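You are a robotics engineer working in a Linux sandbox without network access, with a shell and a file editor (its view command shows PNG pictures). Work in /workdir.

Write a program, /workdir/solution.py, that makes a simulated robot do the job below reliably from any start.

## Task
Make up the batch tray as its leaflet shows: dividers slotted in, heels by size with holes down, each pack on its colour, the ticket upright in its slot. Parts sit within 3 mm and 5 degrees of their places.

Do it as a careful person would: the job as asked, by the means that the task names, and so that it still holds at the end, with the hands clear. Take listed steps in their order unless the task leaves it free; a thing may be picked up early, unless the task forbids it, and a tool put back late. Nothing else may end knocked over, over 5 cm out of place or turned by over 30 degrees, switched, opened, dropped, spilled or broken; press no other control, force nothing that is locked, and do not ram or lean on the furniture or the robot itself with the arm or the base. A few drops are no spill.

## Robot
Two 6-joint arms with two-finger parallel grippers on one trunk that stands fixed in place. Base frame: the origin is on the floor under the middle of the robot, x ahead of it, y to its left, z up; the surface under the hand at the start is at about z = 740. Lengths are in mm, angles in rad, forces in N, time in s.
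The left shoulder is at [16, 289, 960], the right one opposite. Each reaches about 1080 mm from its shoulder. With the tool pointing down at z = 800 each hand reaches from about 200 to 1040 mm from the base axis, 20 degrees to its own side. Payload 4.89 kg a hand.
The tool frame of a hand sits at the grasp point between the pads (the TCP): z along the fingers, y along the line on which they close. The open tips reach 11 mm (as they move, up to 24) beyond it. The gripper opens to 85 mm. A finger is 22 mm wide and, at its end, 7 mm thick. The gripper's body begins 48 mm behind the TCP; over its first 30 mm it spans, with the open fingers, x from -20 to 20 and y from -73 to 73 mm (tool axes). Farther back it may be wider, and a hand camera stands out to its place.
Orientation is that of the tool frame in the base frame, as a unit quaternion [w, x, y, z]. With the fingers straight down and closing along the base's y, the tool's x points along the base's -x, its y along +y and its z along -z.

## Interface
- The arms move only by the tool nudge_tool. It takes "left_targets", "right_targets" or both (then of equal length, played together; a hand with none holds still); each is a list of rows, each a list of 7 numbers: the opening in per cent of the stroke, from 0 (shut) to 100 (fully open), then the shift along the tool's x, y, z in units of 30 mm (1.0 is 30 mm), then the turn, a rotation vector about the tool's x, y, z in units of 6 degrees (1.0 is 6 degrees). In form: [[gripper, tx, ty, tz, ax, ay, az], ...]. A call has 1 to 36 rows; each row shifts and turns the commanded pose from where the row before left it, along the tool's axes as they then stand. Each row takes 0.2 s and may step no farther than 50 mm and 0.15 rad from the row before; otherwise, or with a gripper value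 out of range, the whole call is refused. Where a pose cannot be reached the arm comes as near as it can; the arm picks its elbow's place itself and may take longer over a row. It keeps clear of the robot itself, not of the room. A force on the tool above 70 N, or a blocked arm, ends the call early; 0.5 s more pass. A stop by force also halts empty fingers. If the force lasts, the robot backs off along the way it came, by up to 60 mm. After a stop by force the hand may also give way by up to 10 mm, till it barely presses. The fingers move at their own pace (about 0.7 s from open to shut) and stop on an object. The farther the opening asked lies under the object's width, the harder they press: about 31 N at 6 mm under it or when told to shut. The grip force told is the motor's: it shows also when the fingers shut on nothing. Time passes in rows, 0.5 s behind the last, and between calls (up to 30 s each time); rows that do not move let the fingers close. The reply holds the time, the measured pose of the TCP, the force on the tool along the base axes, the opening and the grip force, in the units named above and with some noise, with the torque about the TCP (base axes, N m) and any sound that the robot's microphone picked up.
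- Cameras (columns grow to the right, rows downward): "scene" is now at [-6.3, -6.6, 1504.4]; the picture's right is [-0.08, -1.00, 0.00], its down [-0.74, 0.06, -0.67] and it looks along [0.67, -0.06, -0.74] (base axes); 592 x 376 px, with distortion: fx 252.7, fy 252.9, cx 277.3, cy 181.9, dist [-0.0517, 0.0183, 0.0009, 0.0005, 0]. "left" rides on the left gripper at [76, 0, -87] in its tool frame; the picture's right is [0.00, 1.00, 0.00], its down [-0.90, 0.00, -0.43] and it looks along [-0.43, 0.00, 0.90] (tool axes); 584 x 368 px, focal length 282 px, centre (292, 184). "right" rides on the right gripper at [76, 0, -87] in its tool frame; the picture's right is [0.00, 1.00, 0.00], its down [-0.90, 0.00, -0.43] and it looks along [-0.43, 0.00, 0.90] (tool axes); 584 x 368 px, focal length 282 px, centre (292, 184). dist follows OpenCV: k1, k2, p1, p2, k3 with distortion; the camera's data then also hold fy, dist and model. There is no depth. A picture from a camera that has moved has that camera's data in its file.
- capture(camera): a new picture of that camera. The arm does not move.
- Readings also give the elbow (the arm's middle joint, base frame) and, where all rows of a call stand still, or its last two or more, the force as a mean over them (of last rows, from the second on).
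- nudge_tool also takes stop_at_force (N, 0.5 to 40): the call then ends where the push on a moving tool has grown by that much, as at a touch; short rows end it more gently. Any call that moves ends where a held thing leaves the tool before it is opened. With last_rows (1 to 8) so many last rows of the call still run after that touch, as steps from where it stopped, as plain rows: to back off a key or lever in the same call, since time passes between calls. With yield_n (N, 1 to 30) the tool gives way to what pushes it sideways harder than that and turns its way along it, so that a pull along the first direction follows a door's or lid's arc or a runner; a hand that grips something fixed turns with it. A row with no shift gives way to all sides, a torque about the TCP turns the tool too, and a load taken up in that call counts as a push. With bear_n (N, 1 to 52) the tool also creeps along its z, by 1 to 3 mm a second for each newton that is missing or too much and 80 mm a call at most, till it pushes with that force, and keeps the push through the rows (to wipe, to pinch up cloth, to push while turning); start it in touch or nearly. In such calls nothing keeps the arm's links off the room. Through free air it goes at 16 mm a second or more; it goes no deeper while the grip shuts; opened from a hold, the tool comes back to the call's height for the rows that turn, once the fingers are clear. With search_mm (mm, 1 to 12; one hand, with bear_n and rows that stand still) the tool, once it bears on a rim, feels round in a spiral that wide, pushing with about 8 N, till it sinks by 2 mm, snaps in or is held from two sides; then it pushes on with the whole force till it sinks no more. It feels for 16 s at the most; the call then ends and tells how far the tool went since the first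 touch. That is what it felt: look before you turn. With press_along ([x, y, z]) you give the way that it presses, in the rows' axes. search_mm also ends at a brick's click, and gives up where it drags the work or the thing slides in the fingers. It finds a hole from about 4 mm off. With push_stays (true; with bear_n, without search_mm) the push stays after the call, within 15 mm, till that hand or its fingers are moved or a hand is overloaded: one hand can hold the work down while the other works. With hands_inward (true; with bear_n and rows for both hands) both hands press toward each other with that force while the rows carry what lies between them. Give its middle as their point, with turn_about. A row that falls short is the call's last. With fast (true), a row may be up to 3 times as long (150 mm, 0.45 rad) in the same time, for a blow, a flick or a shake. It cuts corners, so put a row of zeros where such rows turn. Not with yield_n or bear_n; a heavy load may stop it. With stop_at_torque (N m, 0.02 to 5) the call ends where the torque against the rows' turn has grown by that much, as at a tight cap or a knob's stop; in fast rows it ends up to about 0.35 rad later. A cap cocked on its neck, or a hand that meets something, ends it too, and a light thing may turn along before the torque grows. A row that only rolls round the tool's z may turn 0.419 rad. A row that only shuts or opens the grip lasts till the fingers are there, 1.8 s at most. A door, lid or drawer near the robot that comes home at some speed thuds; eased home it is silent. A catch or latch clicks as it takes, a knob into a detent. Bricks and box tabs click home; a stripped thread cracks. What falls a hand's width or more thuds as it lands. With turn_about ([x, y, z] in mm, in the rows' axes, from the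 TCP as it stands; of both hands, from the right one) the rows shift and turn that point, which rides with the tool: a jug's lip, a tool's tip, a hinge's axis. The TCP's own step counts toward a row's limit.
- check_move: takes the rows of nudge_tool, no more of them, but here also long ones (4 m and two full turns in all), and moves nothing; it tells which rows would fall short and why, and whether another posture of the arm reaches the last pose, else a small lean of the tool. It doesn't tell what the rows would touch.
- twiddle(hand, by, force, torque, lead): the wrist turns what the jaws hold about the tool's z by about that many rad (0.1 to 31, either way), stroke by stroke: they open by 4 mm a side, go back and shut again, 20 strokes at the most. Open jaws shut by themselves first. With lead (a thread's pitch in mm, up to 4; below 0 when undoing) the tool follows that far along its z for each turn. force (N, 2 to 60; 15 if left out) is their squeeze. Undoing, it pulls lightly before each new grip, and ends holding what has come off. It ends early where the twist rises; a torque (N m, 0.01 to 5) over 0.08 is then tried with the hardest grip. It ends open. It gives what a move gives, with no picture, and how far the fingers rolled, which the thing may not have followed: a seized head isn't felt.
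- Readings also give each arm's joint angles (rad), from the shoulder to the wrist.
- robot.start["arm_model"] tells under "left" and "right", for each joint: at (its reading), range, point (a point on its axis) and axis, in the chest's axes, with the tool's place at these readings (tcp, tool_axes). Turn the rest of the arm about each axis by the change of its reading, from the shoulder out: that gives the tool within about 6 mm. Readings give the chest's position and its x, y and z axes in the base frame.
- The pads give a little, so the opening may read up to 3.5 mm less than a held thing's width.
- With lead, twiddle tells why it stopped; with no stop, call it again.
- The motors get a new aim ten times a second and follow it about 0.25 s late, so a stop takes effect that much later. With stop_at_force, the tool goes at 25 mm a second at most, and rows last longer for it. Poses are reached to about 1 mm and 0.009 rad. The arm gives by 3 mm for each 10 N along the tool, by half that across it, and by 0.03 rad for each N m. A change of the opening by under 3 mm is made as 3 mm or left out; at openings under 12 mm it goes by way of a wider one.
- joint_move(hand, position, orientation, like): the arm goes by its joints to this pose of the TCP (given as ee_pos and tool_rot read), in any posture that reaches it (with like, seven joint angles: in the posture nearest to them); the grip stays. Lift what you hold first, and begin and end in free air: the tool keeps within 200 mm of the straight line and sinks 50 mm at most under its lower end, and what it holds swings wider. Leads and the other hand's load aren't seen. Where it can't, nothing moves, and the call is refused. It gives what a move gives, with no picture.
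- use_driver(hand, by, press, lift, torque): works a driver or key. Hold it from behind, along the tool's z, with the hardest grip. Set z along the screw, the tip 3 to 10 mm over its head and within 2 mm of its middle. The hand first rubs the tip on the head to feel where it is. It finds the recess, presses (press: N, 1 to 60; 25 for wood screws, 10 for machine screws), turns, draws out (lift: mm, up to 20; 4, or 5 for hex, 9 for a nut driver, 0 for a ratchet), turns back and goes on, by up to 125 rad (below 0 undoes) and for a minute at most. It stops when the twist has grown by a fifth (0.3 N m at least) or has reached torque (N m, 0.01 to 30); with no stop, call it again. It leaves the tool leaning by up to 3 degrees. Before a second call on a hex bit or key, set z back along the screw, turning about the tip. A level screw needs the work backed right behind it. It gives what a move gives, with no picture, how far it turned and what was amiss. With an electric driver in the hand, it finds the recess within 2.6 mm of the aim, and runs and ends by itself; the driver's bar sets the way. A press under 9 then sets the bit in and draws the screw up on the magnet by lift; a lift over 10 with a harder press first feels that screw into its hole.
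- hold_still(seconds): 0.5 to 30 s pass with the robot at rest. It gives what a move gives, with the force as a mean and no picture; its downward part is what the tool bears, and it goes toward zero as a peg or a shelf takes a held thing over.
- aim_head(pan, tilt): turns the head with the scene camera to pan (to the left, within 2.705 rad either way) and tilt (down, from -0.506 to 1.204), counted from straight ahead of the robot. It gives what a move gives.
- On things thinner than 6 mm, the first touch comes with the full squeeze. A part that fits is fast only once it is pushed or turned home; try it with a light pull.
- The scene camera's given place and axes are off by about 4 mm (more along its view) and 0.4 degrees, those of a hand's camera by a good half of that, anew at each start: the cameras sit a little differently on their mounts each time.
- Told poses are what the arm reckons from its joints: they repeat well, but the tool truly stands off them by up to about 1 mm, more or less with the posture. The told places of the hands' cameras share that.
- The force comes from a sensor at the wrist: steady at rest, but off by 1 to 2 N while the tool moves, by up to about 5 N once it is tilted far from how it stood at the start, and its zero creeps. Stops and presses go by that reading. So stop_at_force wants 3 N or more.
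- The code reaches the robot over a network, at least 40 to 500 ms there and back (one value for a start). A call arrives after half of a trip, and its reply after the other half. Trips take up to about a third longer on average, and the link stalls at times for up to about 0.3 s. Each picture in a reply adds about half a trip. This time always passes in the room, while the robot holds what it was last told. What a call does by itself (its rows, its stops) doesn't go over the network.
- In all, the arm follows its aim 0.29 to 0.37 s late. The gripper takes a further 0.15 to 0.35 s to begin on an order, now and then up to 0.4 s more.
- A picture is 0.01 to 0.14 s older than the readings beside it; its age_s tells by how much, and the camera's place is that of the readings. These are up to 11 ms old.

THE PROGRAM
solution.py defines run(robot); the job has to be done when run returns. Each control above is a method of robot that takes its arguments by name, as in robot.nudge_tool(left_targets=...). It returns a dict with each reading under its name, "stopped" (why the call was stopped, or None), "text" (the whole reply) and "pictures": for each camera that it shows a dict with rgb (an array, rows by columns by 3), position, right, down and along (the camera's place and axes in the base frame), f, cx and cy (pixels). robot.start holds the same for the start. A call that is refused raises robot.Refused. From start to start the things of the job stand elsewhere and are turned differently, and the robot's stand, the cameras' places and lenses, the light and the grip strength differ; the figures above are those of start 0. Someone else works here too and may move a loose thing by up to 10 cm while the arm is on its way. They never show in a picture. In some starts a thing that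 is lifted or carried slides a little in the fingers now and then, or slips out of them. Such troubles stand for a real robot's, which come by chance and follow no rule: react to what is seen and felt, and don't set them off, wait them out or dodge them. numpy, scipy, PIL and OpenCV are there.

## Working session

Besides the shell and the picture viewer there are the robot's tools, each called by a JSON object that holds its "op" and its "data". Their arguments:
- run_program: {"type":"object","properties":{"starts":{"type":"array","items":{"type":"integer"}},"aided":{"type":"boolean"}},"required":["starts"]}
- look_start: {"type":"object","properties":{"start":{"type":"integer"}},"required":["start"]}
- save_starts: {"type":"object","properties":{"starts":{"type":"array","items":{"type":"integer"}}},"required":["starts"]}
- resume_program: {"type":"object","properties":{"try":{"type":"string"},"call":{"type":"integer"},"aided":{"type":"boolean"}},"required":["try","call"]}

Start 0 reads:
clock: 0.0
left_ee_pos: [641.1, 83.4, 1017.0]
left_tool_rot: [0.0, 0.0, 1.0, 0.0]
left_ft_force: [0.0, 0.0, 0.0]
left_ft_torque: [0.0, 0.0, 0.0]
left_gripper_width: 85.1
left_finger_force: 0.1
left_joint angles: [0.325, 0.428, 0.0, 1.37, 1.796, 1.571, 0.325]
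left_elbow: [225.0, 357.2, 1347.0]
right_ee_pos: [629.1, -404.7, 1084.9]
right_tool_rot: [0.001, 0.0, 1.0, 0.0]
right_ft_force: [0.0, 0.0, 0.0]
right_ft_torque: [0.0, 0.0, 0.0]
right_gripper_width: 85.1
right_finger_force: 0.1
right_joint angles: [-0.211, 0.154, 0.0, 1.553, 1.709, 1.571, -0.211]
right_elbow: [124.8, -427.1, 1380.0]
chest position: [-0.0, -0.1, 960.0]
chest axes: [[1.0, 0.0, 0.0], [0.0, 1.0, 0.0], [0.0, 0.0, 1.0]]
head pan, tilt: [-0.084, 0.833]
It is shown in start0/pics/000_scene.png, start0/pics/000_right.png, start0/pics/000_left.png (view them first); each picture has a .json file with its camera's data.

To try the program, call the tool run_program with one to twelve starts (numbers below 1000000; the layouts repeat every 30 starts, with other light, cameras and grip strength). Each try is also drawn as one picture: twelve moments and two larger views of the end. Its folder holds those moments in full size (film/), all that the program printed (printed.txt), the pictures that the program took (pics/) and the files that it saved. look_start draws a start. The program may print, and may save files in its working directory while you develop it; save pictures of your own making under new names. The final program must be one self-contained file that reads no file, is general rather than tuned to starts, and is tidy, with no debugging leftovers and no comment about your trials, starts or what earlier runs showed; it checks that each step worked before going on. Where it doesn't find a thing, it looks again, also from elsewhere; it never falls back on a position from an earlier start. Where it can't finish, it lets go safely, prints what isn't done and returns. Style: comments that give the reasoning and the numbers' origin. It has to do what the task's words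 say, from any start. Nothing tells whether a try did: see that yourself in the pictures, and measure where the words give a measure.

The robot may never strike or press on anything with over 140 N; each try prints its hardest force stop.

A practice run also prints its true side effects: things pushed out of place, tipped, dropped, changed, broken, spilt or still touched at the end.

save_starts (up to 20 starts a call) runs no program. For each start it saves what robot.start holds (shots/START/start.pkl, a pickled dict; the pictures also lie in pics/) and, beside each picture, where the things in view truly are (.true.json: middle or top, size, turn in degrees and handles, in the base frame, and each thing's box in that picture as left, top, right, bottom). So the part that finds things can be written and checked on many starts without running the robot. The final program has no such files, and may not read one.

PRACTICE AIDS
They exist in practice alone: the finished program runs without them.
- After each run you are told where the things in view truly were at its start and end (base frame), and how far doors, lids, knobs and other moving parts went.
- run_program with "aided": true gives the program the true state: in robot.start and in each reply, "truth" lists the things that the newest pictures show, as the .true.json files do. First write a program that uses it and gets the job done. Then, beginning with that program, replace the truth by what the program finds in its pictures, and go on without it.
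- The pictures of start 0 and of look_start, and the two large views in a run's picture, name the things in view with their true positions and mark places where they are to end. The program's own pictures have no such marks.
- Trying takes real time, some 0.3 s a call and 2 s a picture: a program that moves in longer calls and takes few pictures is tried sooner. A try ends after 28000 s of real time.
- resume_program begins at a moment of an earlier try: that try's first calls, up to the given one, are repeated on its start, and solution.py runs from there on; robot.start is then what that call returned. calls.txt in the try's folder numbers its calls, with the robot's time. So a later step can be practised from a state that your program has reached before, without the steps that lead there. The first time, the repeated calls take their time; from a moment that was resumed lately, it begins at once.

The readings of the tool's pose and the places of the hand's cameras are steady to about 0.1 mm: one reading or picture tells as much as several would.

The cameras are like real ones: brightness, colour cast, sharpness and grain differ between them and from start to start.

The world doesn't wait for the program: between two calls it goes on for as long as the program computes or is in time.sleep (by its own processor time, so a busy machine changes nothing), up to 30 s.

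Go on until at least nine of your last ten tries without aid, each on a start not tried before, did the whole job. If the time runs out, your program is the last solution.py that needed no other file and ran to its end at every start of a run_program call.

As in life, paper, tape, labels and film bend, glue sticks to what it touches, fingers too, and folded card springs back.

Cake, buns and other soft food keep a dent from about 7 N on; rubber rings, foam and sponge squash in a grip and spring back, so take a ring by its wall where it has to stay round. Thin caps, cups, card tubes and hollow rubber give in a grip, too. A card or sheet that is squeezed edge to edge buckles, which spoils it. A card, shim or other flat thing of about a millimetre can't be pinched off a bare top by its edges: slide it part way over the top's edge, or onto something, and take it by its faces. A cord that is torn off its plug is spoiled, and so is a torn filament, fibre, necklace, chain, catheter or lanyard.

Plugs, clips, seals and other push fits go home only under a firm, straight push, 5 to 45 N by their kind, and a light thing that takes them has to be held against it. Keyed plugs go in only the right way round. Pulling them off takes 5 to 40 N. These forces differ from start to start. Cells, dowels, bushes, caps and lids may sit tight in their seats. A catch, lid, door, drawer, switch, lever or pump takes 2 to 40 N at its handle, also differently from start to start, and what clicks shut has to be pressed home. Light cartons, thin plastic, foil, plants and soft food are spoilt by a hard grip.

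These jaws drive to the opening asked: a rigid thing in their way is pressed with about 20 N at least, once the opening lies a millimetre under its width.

```bash
cd /workdir; ls -laR . | head -50; cat start0/pics/*.json; nproc; free -g; python3 -c "import cv2, numpy, scipy, sys; print(cv2.__version__, numpy.__version__, scipy.__version__, sys.version)"
```

```text
.:
total 16
drwxr-xr-x  4 agent agent 4096 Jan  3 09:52 .
drwxr-xr-x 22 root  root  4096 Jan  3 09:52 ..
drwxr-xr-x  2 agent agent 4096 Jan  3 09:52 pics
drwxr-xr-x  3 agent agent 4096 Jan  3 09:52 start0

./pics:
total 8
drwxr-xr-x 2 agent agent 4096 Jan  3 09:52 .
drwxr-xr-x 4 agent agent 4096 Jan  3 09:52 ..

./start0:
total 12
drwxr-xr-x 3 agent agent 4096 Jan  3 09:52 .
drwxr-xr-x 4 agent agent 4096 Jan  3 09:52 ..
drwxr-xr-x 2 agent agent 4096 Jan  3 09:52 pics

./start0/pics:
total 916
drwxr-xr-x 2 agent agent   4096 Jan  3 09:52 .
drwxr-xr-x 3 agent agent   4096 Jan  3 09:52 ..
-rw-r--r-- 1 agent agent    192 Jan  1  1970 000_left.json
-rw-r--r-- 1 agent agent 299087 Jan  1  1970 000_left.png
-rw-r--r-- 1 agent agent    196 Jan  1  1970 000_right.json
-rw-r--r-- 1 agent agent 304539 Jan  1  1970 000_right.png
-rw-r--r-- 1 agent agent    272 Jan  1  1970 000_scene.json
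-rw-r--r-- 1 agent agent 305896 Jan  1  1970 000_scene.png
{"position": [564.2, 83.4, 1104.7], "right": [-0.0012, 1.0, 0.0002], "down": [0.9031, 0.0009, 0.4294], "along": [0.4294, 0.0006, -0.9031], "f": 282.5, "cx": 292.0, "cy": 184.0, "age_s": 0.045}{"position": [554.3, -404.1, 1172.6], "right": [-0.0009, 1.0, -0.0007], "down": [0.9024, 0.0011, 0.4308], "along": [0.4308, -0.0002, -0.9024], "f": 282.5, "cx": 292.0, "cy": 184.0, "age_s": 0.042}{"position": [-6.3, -6.6, 1504.4], "right": [-0.0829, -0.9966, 0.0], "down": [-0.7365, 0.0612, -0.6736], "along": [0.6713, -0.0558, -0.7391], "f": 252.7, "cx": 277.3, "cy": 181.9, "fy": 252.9, "dist": [-0.0517, 0.0183, 0.0009, 0.0005, 0], "model": "radial", "age_s": 0.03}2
               total        used        free      shared  buff/cache   available
Mem:               3           0           3           0           0           3
Swap:              0           0           0
4.12.0 2.3.5 1.16.1 3.13.15 (main, Aug  5 2026, 12:25:43) [GCC 15.3.0]
```

View /workdir/start0/pics/000_scene.png

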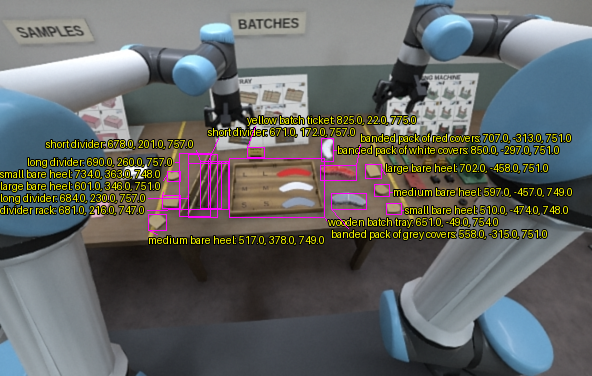

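View /workdir/start0/pics/000_right.png

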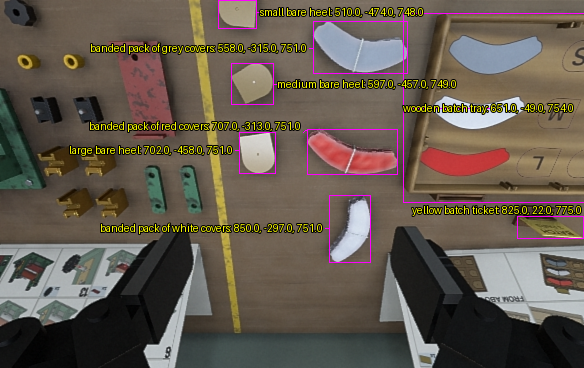

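View /workdir/start0/pics/000_left.png

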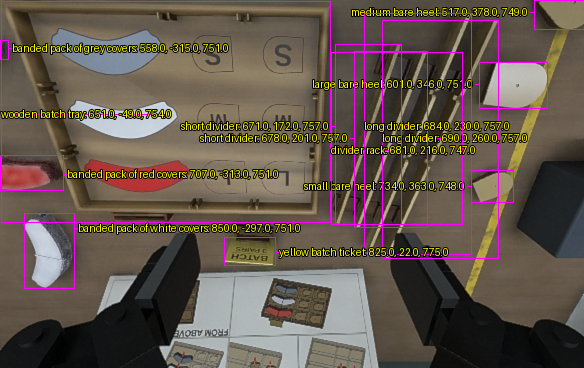

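{"op": "save_starts", "data": {"starts": [0,1,2,3,4,5,6,7,8,9,10,11,12,13,14,15,16,17,18,19]}}

```text
shots/0: start.pkl, pics/000_scene.true.json, pics/000_right.true.json, pics/000_left.true.json
shots/1: start.pkl, pics/000_scene.true.json, pics/000_right.true.json, pics/000_left.true.json
shots/2: start.pkl, pics/000_scene.true.json, pics/000_right.true.json, pics/000_left.true.json
shots/3: start.pkl, pics/000_scene.true.json, pics/000_right.true.json, pics/000_left.true.json
shots/4: start.pkl, pics/000_scene.true.json, pics/000_right.true.json, pics/000_left.true.json
shots/5: start.pkl, pics/000_scene.true.json, pics/000_right.true.json, pics/000_left.true.json
shots/6: start.pkl, pics/000_scene.true.json, pics/000_right.true.json, pics/000_left.true.json
shots/7: start.pkl, pics/000_scene.true.json, pics/000_right.true.json, pics/000_left.true.json
shots/8: start.pkl, pics/000_scene.true.json, pics/000_right.true.json, pics/000_left.true.json
shots/9: start.pkl, pics/000_scene.true.json, pics/000_right.true.json, pics/000_left.true.json
shots/10: start.pkl, pics/000_scene.true.json, pics/000_right.true.json, pics/000_left.true.json
shots/11: start.pkl, pics/000_scene.true.json, pics/000_right.true.json, pics/000_left.true.json
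shots/12: start.pkl, pics/000_scene.true.json, pics/000_right.true.json, pics/000_left.true.json
shots/13: start.pkl, pics/000_scene.true.json, pics/000_right.true.json, pics/000_left.true.json
shots/14: start.pkl, pics/000_scene.true.json, pics/000_right.true.json, pics/000_left.true.json
shots/15: start.pkl, pics/000_scene.true.json, pics/000_right.true.json, pics/000_left.true.json
shots/16: start.pkl, pics/000_scene.true.json, pics/000_right.true.json, pics/000_left.true.json
shots/17: start.pkl, pics/000_scene.true.json, pics/000_right.true.json, pics/000_left.true.json
shots/18: start.pkl, pics/000_scene.true.json, pics/000_right.true.json, pics/000_left.true.json
shots/19: start.pkl, pics/000_scene.true.json, pics/000_right.true.json, pics/000_left.true.json
```

{"op": "look_start", "data": {"start": 1}}

```text
clock: 0.0
left_ee_pos: [553.6, 88.2, 1073.9]
left_tool_rot: [0.0, 0.0, 1.0, 0.0]
left_ft_force: [0.0, 0.0, 0.0]
left_ft_torque: [0.0, 0.0, 0.0]
left_gripper_width: 85.2
left_finger_force: 0.1
left_joint angles: [0.365, 0.218, 0.0, 1.504, 1.721, 1.571, 0.365]
left_elbow: [142.9, 380.8, 1375.0]
right_ee_pos: [468.1, -421.2, 1077.0]
right_tool_rot: [0.0, 0.0, 1.0, 0.0]
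right_ft_force: [0.0, 0.0, 0.0]
right_ft_torque: [0.0, 0.0, 0.0]
right_gripper_width: 85.2
right_finger_force: 0.1
right_joint angles: [-0.337, -0.244, 0.0, 1.951, 1.709, 1.571, -0.337]
right_elbow: [-35.0, -379.0, 1371.9]
chest position: [-0.1, -0.0, 959.8]
chest axes: [[1.0, 0.0, 0.0], [0.0, 1.0, 0.0], [0.0, 0.0, 1.0]]
head pan, tilt: [-0.103, 0.827]
pictures: runs/002_start1/pics/000_scene.png, runs/002_start1/pics/000_right.png, runs/002_start1/pics/000_left.png
```

```bash
cd /workdir; ls -R shots/0 runs; cat shots/0/pics/000_scene.true.json; echo; python3 -c "
import pickle
d=pickle.load(open('shots/0/start.pkl','rb'))
for k,v in d.items():
    if k=='pictures':
        for c,p in v.items(): print(c,{a:(b.shape if hasattr(b,'shape') and a=='rgb' else b) for a,b in p.items()})
    else: print(k,':',v)
"
```

```text
runs:
002_start1

runs/002_start1:
pics

runs/002_start1/pics:
000_left.json
000_left.png
000_right.json
000_right.png
000_scene.json
000_scene.png

shots/0:
pics
start.pkl

shots/0/pics:
000_left.json
000_left.png
000_left.true.json
000_right.json
000_right.png
000_right.true.json
000_scene.json
000_scene.png
000_scene.true.json
{"time_s": 0.0, "things": [{"name": "wooden batch tray", "centre": [651.0, -49.0, 754.0], "size": [336.0, 264.0, 28.0], "yaw": -91.0, "tilt": 0, "foot_top_z": [740.0, 768.0], "box": [229, 158, 324, 217]}, {"name": "small bare heel", "centre": [510.0, -474.0, 748.0], "size": [46.0, 39.0, 16.0], "yaw": -98.0, "tilt": 0, "foot_top_z": [740.0, 756.0], "box": [386, 203, 401, 214]}, {"name": "small bare heel", "centre": [734.0, 363.0, 748.0], "size": [46.0, 39.0, 16.0], "yaw": 123.0, "tilt": 0, "foot_top_z": [740.0, 756.0], "box": [167, 171, 180, 181]}, {"name": "banded pack of grey covers", "centre": [558.0, -315.0, 751.0], "size":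 [128.0, 50.0, 22.0], "yaw": -101.0, "tilt": 0, "foot_top_z": [740.0, 762.0], "box": [331, 193, 366, 209]}, {"name": "medium bare heel", "centre": [517.0, 378.0, 749.0], "size": [53.0, 45.0, 19.0], "yaw": 51.0, "tilt": 0, "foot_top_z": [740.0, 759.0], "box": [148, 214, 166, 230]}, {"name": "medium bare heel", "centre": [597.0, -457.0, 749.0], "size": [53.0, 45.0, 19.0], "yaw": 116.0, "tilt": 0, "foot_top_z": [740.0, 759.0], "box": [374, 184, 389, 196]}, {"name": "banded pack of white covers", "centre": [850.0, -297.0, 751.0], "size": [136.0, 50.0, 22.0], "yaw": -16.0, "tilt": 0, "foot_top_z": [740.0, 762.0], "box": [321, 138, 333, 161]}, {"name": "large bare heel", "centre": [702.0, -458.0, 751.0], "size": [60.0, 51.0, 22.0], "yaw": 8.0, "tilt": 0, "foot_top_z": [740.0, 762.0], "box": [365, 164, 381, 178]}, {"name": "large bare heel", "centre": [601.0, 346.0, 751.0], "size": [60.0, 51.0, 22.0], "yaw": 88.0, "tilt": 0, "foot_top_z": [740.0, 762.0], "box": [162, 195, 180, 208]}, {"name": "banded pack of red covers", "centre": [707.0, -313.0, 751.0], "size": [146.0, 49.0, 22.0], "yaw": -106.0, "tilt": 0, "foot_top_z": [740.0, 762.0], "box": [320, 165, 356, 180]}, {"name": "long divider", "centre": [690.0, 260.0, 757.0], "size": [319.0, 4.0, 22.0], "yaw": -12.0, "tilt": 0, "foot_top_z": [746.0, 768.0], "box": [179, 153, 210, 216]}, {"name": "short divider", "centre": [678.0, 201.0, 757.0], "size": [233.0, 4.0, 22.0], "yaw": -12.0, "tilt": 0, "foot_top_z": [746.0, 768.0], "box": [200, 161, 221, 208]}, {"name": "long divider", "centre": [684.0, 230.0, 757.0], "size": [319.0, 4.0, 22.0], "yaw": -12.0, "tilt": 0, "foot_top_z": [746.0, 768.0], "box": [188, 154, 217, 217]}, {"name": "short divider", "centre": [671.0, 172.0, 757.0], "size": [233.0, 4.0, 22.0], "yaw": -12.0, "tilt":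 0, "foot_top_z": [746.0, 768.0], "box": [208, 161, 228, 209]}, {"name": "yellow batch ticket", "centre": [825.0, 22.0, 775.0], "size": [66.0, 2.0, 55.0], "yaw": -95.0, "tilt": 0, "foot_top_z": [748.0, 803.0], "box": [247, 147, 264, 157]}, {"name": "divider rack", "centre": [681.0, 216.0, 747.0], "size": [110.0, 214.0, 15.0], "yaw": -102.0, "tilt": 0, "foot_top_z": [740.0, 755.0], "box": [188, 163, 228, 209]}]}
stopped : None
text : clock: 0.0
left_ee_pos: [641.1, 83.4, 1017.0]
left_tool_rot: [0.0, 0.0, 1.0, 0.0]
left_ft_force: [0.0, 0.0, 0.0]
left_ft_torque: [0.0, 0.0, 0.0]
left_gripper_width: 85.1
left_finger_force: 0.1
left_joint angles: [0.325, 0.428, 0.0, 1.37, 1.796, 1.571, 0.325]
left_elbow: [225.0, 357.2, 1347.0]
right_ee_pos: [629.1, -404.7, 1084.9]
right_tool_rot: [0.001, 0.0, 1.0, 0.0]
right_ft_force: [0.0, 0.0, 0.0]
right_ft_torque: [0.0, 0.0, 0.0]
right_gripper_width: 85.1
right_finger_force: 0.1
right_joint angles: [-0.211, 0.154, 0.0, 1.553, 1.709, 1.571, -0.211]
right_elbow: [124.8, -427.1, 1380.0]
chest position: [-0.0, -0.1, 960.0]
chest axes: [[1.0, 0.0, 0.0], [0.0, 1.0, 0.0], [0.0, 0.0, 1.0]]
head pan, tilt: [-0.084, 0.833]
clock : 0.0
left_ee_pos : [641.1, 83.4, 1017.0]
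left_tool_rot : [0.0, 0.0, 1.0, 0.0]
left_ft_force : [0.0, 0.0, 0.0]
left_ft_torque : [0.0, 0.0, 0.0]
left_gripper_width : 85.1
left_finger_force : 0.1
left_joint angles : [0.325, 0.428, 0.0, 1.37, 1.796, 1.571, 0.325]
left_elbow : [225.0, 357.2, 1347.0]
right_ee_pos : [629.1, -404.7, 1084.9]
right_tool_rot : [0.001, 0.0, 1.0, 0.0]
right_ft_force : [0.0, 0.0, 0.0]
right_ft_torque : [0.0, 0.0, 0.0]
right_gripper_width : 85.1
right_finger_force : 0.1
right_joint angles : [-0.211, 0.154, 0.0, 1.553, 1.709, 1.571, -0.211]
right_elbow : [124.8, -427.1, 1380.0]
chest position : [-0.0, -0.1, 960.0]
chest axes : [[1.0, 0.0, 0.0], [0.0, 1.0, 0.0], [0.0, 0.0, 1.0]]
head pan, tilt : [-0.084, 0.833]
scene {'position': array([  -6.3,   -6.6, 1504.4]), 'right': array([-0.0829, -0.9966,  0.    ]), 'down': array([-0.7365,  0.0612, -0.6736]), 'along': array([ 0.6713, -0.0558, -0.7391]), 'f': 252.7, 'cx': 277.3, 'cy': 181.9, 'fy': 252.9, 'dist': array([-0.0517,  0.0183,  0.0009,  0.0005,  0.    ]), 'model': 'radial', 'age_s': 0.03, 'rgb': (376, 592, 3)}
right {'position': array([ 554.3, -404.1, 1172.6]), 'right': array([-9.e-04,  1.e+00, -7.e-04]), 'down': array([0.9024, 0.0011, 0.4308]), 'along': array([ 4.308e-01, -2.000e-04, -9.024e-01]), 'f': 282.5, 'cx': 292.0, 'cy': 184.0, 'age_s': 0.042, 'rgb': (368, 584, 3)}
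left {'position': array([ 564.2,   83.4, 1104.7]), 'right': array([-1.2e-03,  1.0e+00,  2.0e-04]), 'down': array([9.031e-01, 9.000e-04, 4.294e-01]), 'along': array([ 4.294e-01,  6.000e-04, -9.031e-01]), 'f': 282.5, 'cx': 292.0, 'cy': 184.0, 'age_s': 0.045, 'rgb': (368, 584, 3)}
arm_model : {'left': {'at': [0.32376, 0.42743, 0.0, 1.36956, 1.79682, 1.57062, 0.32393], 'range': [[-2.96706, 2.96706], [-1.65806, 1.95477], [0.0, 0.0], [0.03491, 2.86234], [-1.15192, 4.76475], [-2.96706, 2.96706], [-3.05433, 3.05433]], 'point': [[60.0, 420.0, 0.0], [16.1, 289.2, 0.0], [16.1, 289.2, 0.0], [224.8, 357.3, 386.8], [586.9, 235.7, 298.8], [546.5, 115.3, 298.8], [641.3, 83.5, 198.8]], 'axis': [[0.0, 0.0, -1.0], [0.3182, 0.948, 0.0], [0.0, 0.0, 0.0], [0.3182, 0.948, 0.0], [-0.3182, -0.948, 0.0], [0.948, -0.3182, -0.0003], [0.0003, 0.0001, 1.0]], 'slides': [False, False, False, False, False, False, False], 'tcp': [641.3, 83.5, 56.8], 'tool_axes': [[-1.0, -0.0001, 0.0003], [-0.0001, 1.0, -0.0001], [-0.0003, -0.0001, -1.0]]}, 'right': {'at': [-0.21049, 0.15289, 0.0, 1.55387, 1.70815, 1.57115, -0.21031], 'range': [[-2.96706, 2.96706], [-1.65806, 1.95477], [0.0, 0.0], [0.03491, 2.86234], [-1.15192, 4.76475], [-2.96706, 2.96706], [-3.05433, 3.05433]], 'point': [[60.0, -420.0, 0.0], [88.8, -285.0, 0.0], [88.8, -285.0, 0.0], [124.8, -426.7, 420.0], [504.6, -507.8, 366.9], [531.1, -383.6, 366.9], [629.0, -404.6, 267.1]], 'axis': [[0.0, 0.0, 1.0], [0.2089, 0.9779, 0.0], [0.0, 0.0, 0.0], [0.2089, 0.9779, 0.0], [-0.2089, -0.9779, 0.0], [-0.9779, 0.2089, -0.0014], [0.0013, -0.0006, -1.0]], 'slides': [False, False, False, False, False, False, False], 'tcp': [629.2, -404.7, 125.0], 'tool_axes': [[-1.0, 0.0002, -0.0013], [0.0002, 1.0, -0.0006], [0.0013, -0.0006, -1.0]]}}
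```

{"op": "save_starts", "data": {"starts": [20,21,22,23,24,25,26,27,28,29]}}

```text
shots/20: start.pkl, pics/000_scene.true.json, pics/000_right.true.json, pics/000_left.true.json
shots/21: start.pkl, pics/000_scene.true.json, pics/000_right.true.json, pics/000_left.true.json
shots/22: start.pkl, pics/000_scene.true.json, pics/000_right.true.json, pics/000_left.true.json
shots/23: start.pkl, pics/000_scene.true.json, pics/000_right.true.json, pics/000_left.true.json
shots/24: start.pkl, pics/000_scene.true.json, pics/000_right.true.json, pics/000_left.true.json
shots/25: start.pkl, pics/000_scene.true.json, pics/000_right.true.json, pics/000_left.true.json
shots/26: start.pkl, pics/000_scene.true.json, pics/000_right.true.json, pics/000_left.true.json
shots/27: start.pkl, pics/000_scene.true.json, pics/000_right.true.json, pics/000_left.true.json
shots/28: start.pkl, pics/000_scene.true.json, pics/000_right.true.json, pics/000_left.true.json
shots/29: start.pkl, pics/000_scene.true.json, pics/000_right.true.json, pics/000_left.true.json
```

```bash
cd /workdir; mkdir -p v; cat > montage.py <<'EOF'
import sys, cv2, numpy as np
def montage(files, cols, scale, out):
    ims=[cv2.imread(f) for f in files]
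    ims=[cv2.resize(i,None,fx=scale,fy=scale,interpolation=cv2.INTER_CUBIC) for i in ims]
    h=max(i.shape[0] for i in ims); w=max(i.shape[1] for i in ims)
    rows=(len(ims)+cols-1)//cols
    M=np.zeros((rows*h,cols*w,3),np.uint8)
    for k,i in enumerate(ims):
        M[(k//cols)*h:(k//cols)*h+i.shape[0],(k%cols)*w:(k%cols)*w+i.shape[1]]=i
    cv2.imwrite(out,M)
if __name__=='__main__':
    montage(sys.argv[4:],int(sys.argv[2]),float(sys.argv[3]),sys.argv[1])
EOF
python3 montage.py v/a.png 1 2.5 shots/0/pics/000_left.png
python3 montage.py v/b.png 1 2.5 shots/0/pics/000_scene.png
python3 - <<'EOF'
import json
for s in range(30):
    T={}
    for c in ['scene','left','right']:
        for t in json.load(open(f'shots/{s}/pics/000_{c}.true.json'))['things']:
            T[(t['name'],tuple(t['centre']))]=t
    print(s,len(T))
    if s<4:
      for k,t in sorted(T.items()): print('   ',t['name'],t['centre'],t['size'],t['yaw'],t['tilt'],t['foot_top_z'],{a:b for a,b in t.items() if a not in('name','centre','size','yaw','tilt','foot_top_z','box')})
EOF
```

```text
0 16
    banded pack of grey covers [558.0, -315.0, 751.0] [128.0, 50.0, 22.0] -101.0 0 [740.0, 762.0] {}
    banded pack of red covers [707.0, -313.0, 751.0] [146.0, 49.0, 22.0] -106.0 0 [740.0, 762.0] {}
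    banded pack of white covers [850.0, -297.0, 751.0] [136.0, 50.0, 22.0] -16.0 0 [740.0, 762.0] {}
    divider rack [681.0, 216.0, 747.0] [110.0, 214.0, 15.0] -102.0 0 [740.0, 755.0] {}
    large bare heel [601.0, 346.0, 751.0] [60.0, 51.0, 22.0] 88.0 0 [740.0, 762.0] {}
    large bare heel [702.0, -458.0, 751.0] [60.0, 51.0, 22.0] 8.0 0 [740.0, 762.0] {}
    long divider [684.0, 230.0, 757.0] [319.0, 4.0, 22.0] -12.0 0 [746.0, 768.0] {}
    long divider [690.0, 260.0, 757.0] [319.0, 4.0, 22.0] -12.0 0 [746.0, 768.0] {}
    medium bare heel [517.0, 378.0, 749.0] [53.0, 45.0, 19.0] 51.0 0 [740.0, 759.0] {}
    medium bare heel [597.0, -457.0, 749.0] [53.0, 45.0, 19.0] 116.0 0 [740.0, 759.0] {}
    short divider [671.0, 172.0, 757.0] [233.0, 4.0, 22.0] -12.0 0 [746.0, 768.0] {}
    short divider [678.0, 201.0, 757.0] [233.0, 4.0, 22.0] -12.0 0 [746.0, 768.0] {}
    small bare heel [510.0, -474.0, 748.0] [46.0, 39.0, 16.0] -98.0 0 [740.0, 756.0] {}
    small bare heel [734.0, 363.0, 748.0] [46.0, 39.0, 16.0] 123.0 0 [740.0, 756.0] {}
    wooden batch tray [651.0, -49.0, 754.0] [336.0, 264.0, 28.0] -91.0 0 [740.0, 768.0] {}
    yellow batch ticket [825.0, 22.0, 775.0] [66.0, 2.0, 55.0] -95.0 0 [748.0, 803.0] {}
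1 16
    banded pack of grey covers [532.0, -361.0, 751.0] [128.0, 50.0, 22.0] 65.0 0 [740.0, 762.0] {}
    banded pack of red covers [708.0, -384.0, 751.0] [146.0, 49.0, 22.0] -82.0 0 [740.0, 762.0] {}
    banded pack of white covers [850.0, -395.0, 751.0] [136.0, 50.0, 22.0] 134.0 0 [740.0, 762.0] {}
    divider rack [680.0, 152.0, 747.0] [110.0, 214.0, 15.0] -91.0 0 [740.0, 755.0] {}
    large bare heel [725.0, 297.0, 751.0] [60.0, 51.0, 22.0] -90.0 0 [740.0, 762.0] {}
    large bare heel [812.0, -551.0, 751.0] [60.0, 51.0, 22.0] 165.0 0 [740.0, 762.0] {}
    long divider [680.0, 167.0, 757.0] [319.0, 4.0, 22.0] -1.0 0 [746.0, 768.0] {}
    long divider [681.0, 197.0, 757.0] [319.0, 4.0, 22.0] -1.0 0 [746.0, 768.0] {}
    medium bare heel [626.0, -524.0, 749.0] [53.0, 45.0, 19.0] 30.0 0 [740.0, 759.0] {}
    medium bare heel [697.0, 421.0, 749.0] [53.0, 45.0, 19.0] -81.0 0 [740.0, 759.0] {}
    short divider [679.0, 107.0, 757.0] [233.0, 4.0, 22.0] -1.0 0 [746.0, 768.0] {}
    short divider [680.0, 137.0, 757.0] [233.0, 4.0, 22.0] -1.0 0 [746.0, 768.0] {}
    small bare heel [622.0, -439.0, 748.0] [46.0, 39.0, 16.0] 100.0 0 [740.0, 756.0] {}
    small bare heel [901.0, 251.0, 748.0] [46.0, 39.0, 16.0] 88.0 0 [740.0, 756.0] {}
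    wooden batch tray [707.0, -110.0, 754.0] [336.0, 264.0, 28.0] -90.0 0 [740.0, 768.0] {}
    yellow batch ticket [894.0, 49.0, 775.0] [66.0, 2.0, 55.0] -84.0 0 [748.0, 803.0] {}
2 16
    banded pack of grey covers [508.0, -286.0, 751.0] [128.0, 50.0, 22.0] -63.0 0 [740.0, 762.0] {}
    banded pack of red covers [625.0, -297.0, 751.0] [146.0, 49.0, 22.0] -84.0 0 [740.0, 762.0] {}
    banded pack of white covers [785.0, -285.0, 751.0] [136.0, 50.0, 22.0] -70.0 0 [740.0, 762.0] {}
    divider rack [617.0, 255.0, 747.0] [110.0, 214.0, 15.0] -92.0 0 [740.0, 755.0] {}
    large bare heel [549.0, 380.0, 751.0] [60.0, 51.0, 22.0] -78.0 0 [740.0, 762.0] {}
    large bare heel [743.0, -417.0, 751.0] [60.0, 51.0, 22.0] 40.0 0 [740.0, 762.0] {}
    long divider [617.0, 270.0, 757.0] [319.0, 4.0, 22.0] -2.0 0 [746.0, 768.0] {}
    long divider [618.0, 300.0, 757.0] [319.0, 4.0, 22.0] -2.0 0 [746.0, 768.0] {}
    medium bare heel [454.0, 352.0, 749.0] [53.0, 45.0, 19.0] 101.0 0 [740.0, 759.0] {}
    medium bare heel [628.0, -416.0, 749.0] [53.0, 45.0, 19.0] -2.0 0 [740.0, 759.0] {}
    short divider [616.0, 210.0, 757.0] [233.0, 4.0, 22.0] -2.0 0 [746.0, 768.0] {}
    short divider [617.0, 240.0, 757.0] [233.0, 4.0, 22.0] -2.0 0 [746.0, 768.0] {}
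    small bare heel [637.0, -486.0, 748.0] [46.0, 39.0, 16.0] 179.0 0 [740.0, 756.0] {}
    small bare heel [783.0, 368.0, 748.0] [46.0, 39.0, 16.0] 154.0 0 [740.0, 756.0] {}
    wooden batch tray [580.0, -2.0, 754.0] [336.0, 264.0, 28.0] -94.0 0 [740.0, 768.0] {}
    yellow batch ticket [766.0, 61.0, 775.0] [66.0, 2.0, 55.0] -77.0 0 [748.0, 803.0] {}
3 16
    banded pack of grey covers [495.0, -282.0, 751.0] [128.0, 50.0, 22.0] 114.0 0 [740.0, 762.0] {}
    banded pack of red covers [709.0, -253.0, 751.0] [146.0, 49.0, 22.0] -82.0 0 [740.0, 762.0] {}
    banded pack of white covers [954.0, -183.0, 751.0] [136.0, 50.0, 22.0] 70.0 0 [740.0, 762.0] {}
    divider rack [629.0, 311.0, 747.0] [110.0, 214.0, 15.0] -92.0 0 [740.0, 755.0] {}
    large bare heel [611.0, 480.0, 751.0] [60.0, 51.0, 22.0] 83.0 0 [740.0, 762.0] {}
    large bare heel [849.0, -282.0, 751.0] [60.0, 51.0, 22.0] -2.0 0 [740.0, 762.0] {}
    long divider [630.0, 326.0, 757.0] [319.0, 4.0, 22.0] -2.0 0 [746.0, 768.0] {}
    long divider [631.0, 356.0, 757.0] [319.0, 4.0, 22.0] -2.0 0 [746.0, 768.0] {}
    medium bare heel [520.0, 455.0, 749.0] [53.0, 45.0, 19.0] -133.0 0 [740.0, 759.0] {}
    medium bare heel [675.0, -427.0, 749.0] [53.0, 45.0, 19.0] 66.0 0 [740.0, 759.0] {}
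    short divider [627.0, 266.0, 757.0] [233.0, 4.0, 22.0] -2.0 0 [746.0, 768.0] {}
    short divider [629.0, 296.0, 757.0] [233.0, 4.0, 22.0] -2.0 0 [746.0, 768.0] {}
    small bare heel [540.0, -433.0, 748.0] [46.0, 39.0, 16.0] -35.0 0 [740.0, 756.0] {}
    small bare heel [830.0, 427.0, 748.0] [46.0, 39.0, 16.0] 67.0 0 [740.0, 756.0] {}
    wooden batch tray [632.0, 52.0, 754.0] [336.0, 264.0, 28.0] -90.0 0 [740.0, 768.0] {}
    yellow batch ticket [812.0, 141.0, 775.0] [66.0, 2.0, 55.0] -84.0 0 [748.0, 803.0] {}
4 16
5 16
6 16
7 16
8 16
9 16
10 16
11 16
12 16
13 16
14 16
15 16
16 16
17 16
18 16
19 16
20 16
21 16
22 16
23 16
24 16
25 16
26 16
27 16
28 16
29 16
```

View /workdir/v/a.png

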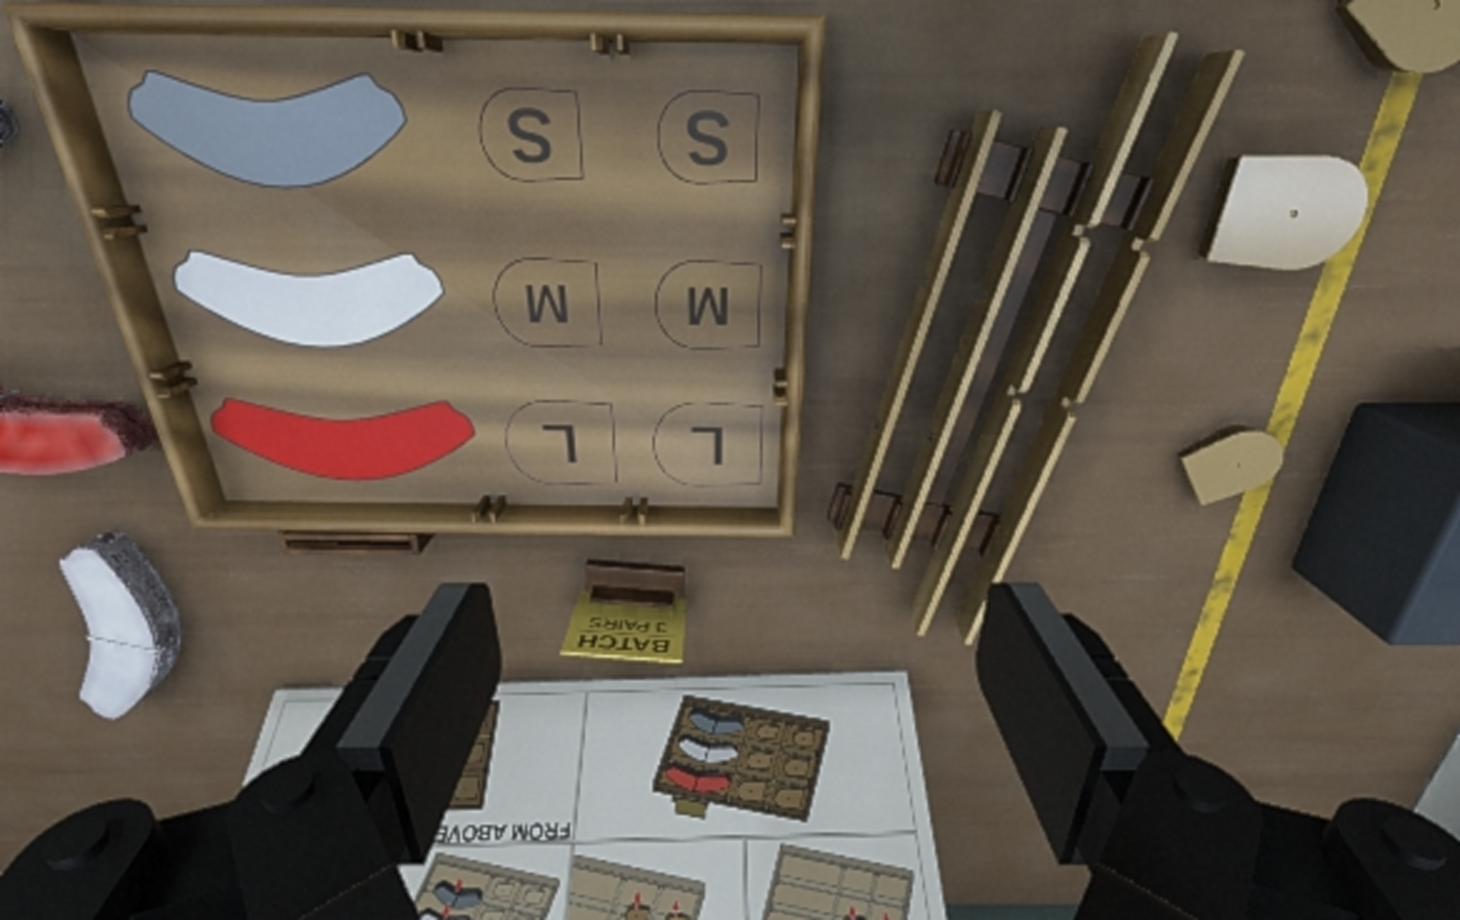

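View /workdir/v/b.png

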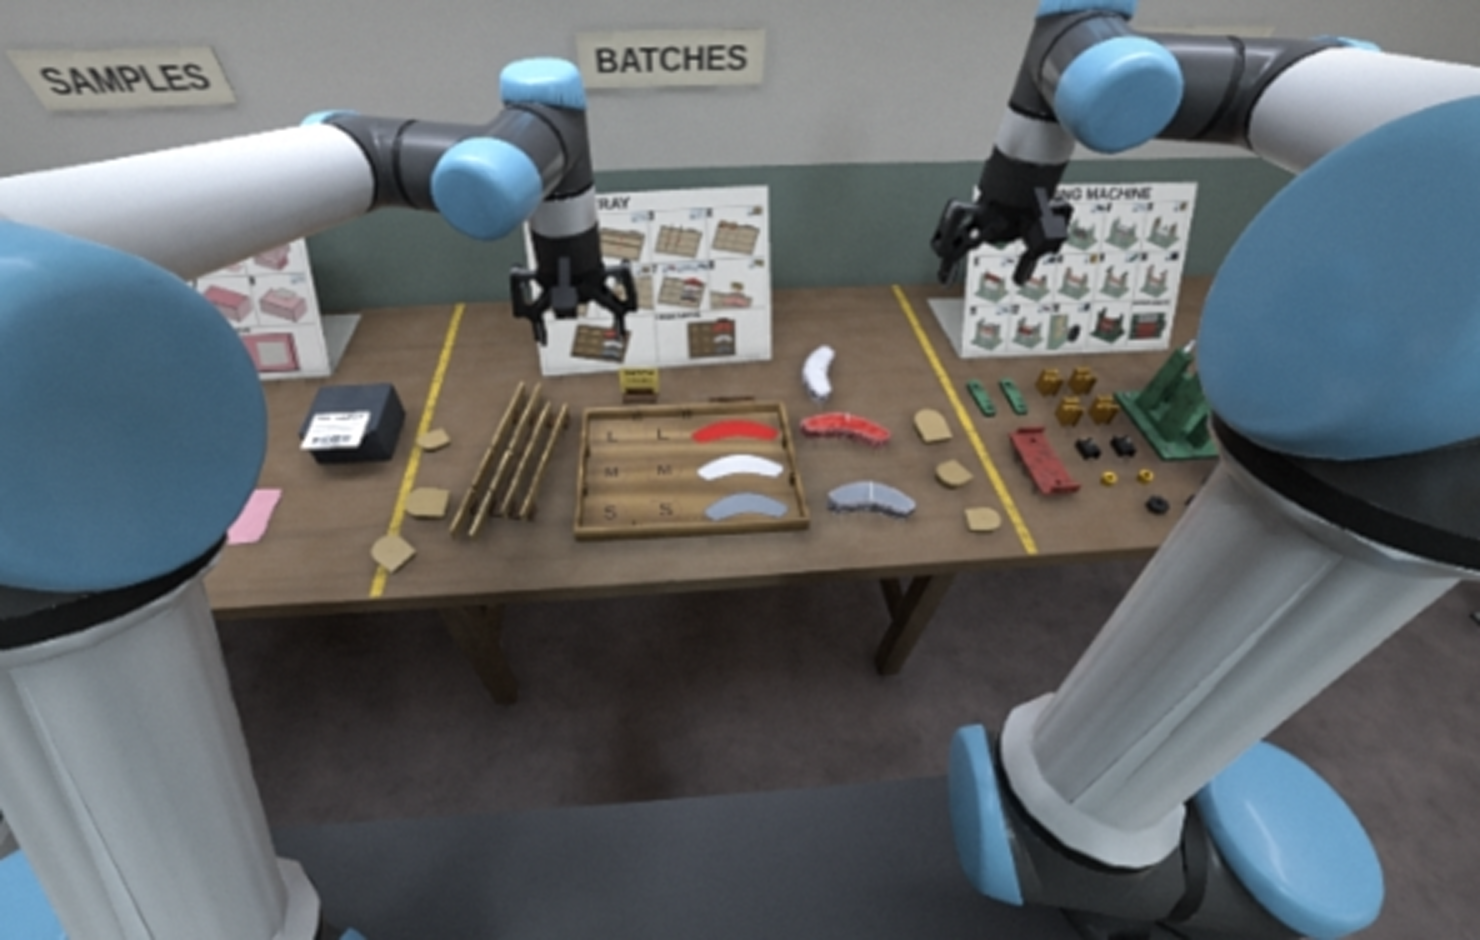

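```bash
cd /workdir; cat > truth.py <<'EOF'
import json
def truth(s):
    T={}
    for c in ['scene','left','right']:
        for t in json.load(open(f'shots/{s}/pics/000_{c}.true.json'))['things']:
            T[(t['name'],tuple(t['centre']))]=t
    return [T[k] for k in sorted(T)]
EOF
python3 - <<'EOF'
from truth import truth
import pickle, numpy as np, collections
R=collections.defaultdict(list)
for s in range(30):
    T=truth(s)
    d=pickle.load(open(f'shots/{s}/start.pkl','rb'))
    g=lambda n:[t for t in T if n in t['name']]
    tr=g('tray')[0]; rk=g('rack')[0]; tk=g('ticket')[0]
    print(s,'tray',tr['centre'],tr['yaw'],'rack',rk['centre'][:2],rk['yaw'],'tk',tk['centre'][:2],tk['yaw'],'L',d['left_ee_pos'],'R',d['right_ee_pos'],d['head pan, tilt'],d['chest position'])
    for t in T:
        R[t['name']].append(t['centre']+t['size']+[t['tilt']]+[t['centre'][0]-tr['centre'][0],t['centre'][1]-tr['centre'][1]])
np.set_printoptions(suppress=True,linewidth=200)
for k,v in R.items():
    v=np.array(v); print(k,'\n  ',v.min(0),'\n  ',v.max(0))
EOF
python3 - <<'EOF'
import cv2,numpy as np
for b in range(2):
    ims=[cv2.resize(cv2.imread(f'/workdir/shots/{s}/pics/000_scene.png')[70:270,110:470],None,fx=1.5,fy=1.5,interpolation=cv2.INTER_CUBIC) for s in range(b*15,b*15+15)]
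    cv2.imwrite(f'/workdir/v/sc{b}.png',np.vstack([np.hstack(ims[i:i+3]) for i in range(0,15,3)]))
EOF
```

```text
0 tray [651.0, -49.0, 754.0] -91.0 rack [681.0, 216.0] -102.0 tk [825.0, 22.0] -95.0 L [641.1, 83.4, 1017.0] R [629.1, -404.7, 1084.9] [-0.084, 0.833] [-0.0, -0.1, 960.0]
1 tray [707.0, -110.0, 754.0] -90.0 rack [680.0, 152.0] -91.0 tk [894.0, 49.0] -84.0 L [553.6, 88.2, 1073.9] R [468.1, -421.2, 1077.0] [-0.103, 0.827] [-0.1, -0.0, 959.8]
2 tray [580.0, -2.0, 754.0] -94.0 rack [617.0, 255.0] -92.0 tk [766.0, 61.0] -77.0 L [554.3, 81.7, 982.3] R [529.2, -323.7, 1034.2] [-0.023, 0.883] [0.0, 0.0, 960.1]
3 tray [632.0, 52.0, 754.0] -90.0 rack [629.0, 311.0] -92.0 tk [812.0, 141.0] -84.0 L [668.6, 235.3, 981.6] R [548.0, -346.4, 1065.8] [-0.007, 0.813] [0.1, 0.0, 960.0]
4 tray [657.0, -60.0, 754.0] -90.0 rack [686.0, 211.0] -87.0 tk [844.0, -52.0] -59.0 L [644.6, 51.0, 1009.6] R [490.8, -353.0, 1078.5] [-0.147, 0.846] [-0.2, 0.1, 960.2]
5 tray [648.0, 52.0, 754.0] -89.0 rack [682.0, 305.0] -85.0 tk [846.0, 163.0] -94.0 L [714.1, 254.9, 998.3] R [593.9, -343.1, 1008.1] [-0.038, 0.833] [0.1, 0.1, 959.9]
6 tray [782.0, -2.0, 754.0] -86.0 rack [827.0, 261.0] -91.0 tk [975.0, 52.0] -110.0 L [633.7, 135.9, 998.3] R [606.1, -304.1, 992.6] [-0.065, 0.764] [-0.1, 0.1, 960.0]
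7 tray [590.0, -23.0, 754.0] -89.0 rack [621.0, 249.0] -93.0 tk [767.0, 116.0] -77.0 L [585.5, 110.3, 991.2] R [539.2, -405.7, 1005.5] [-0.021, 0.869] [0.0, 0.2, 960.1]Traceback (most recent call last):
  File "<stdin>", line 8, in <module>
IndexError: list index out of range
```

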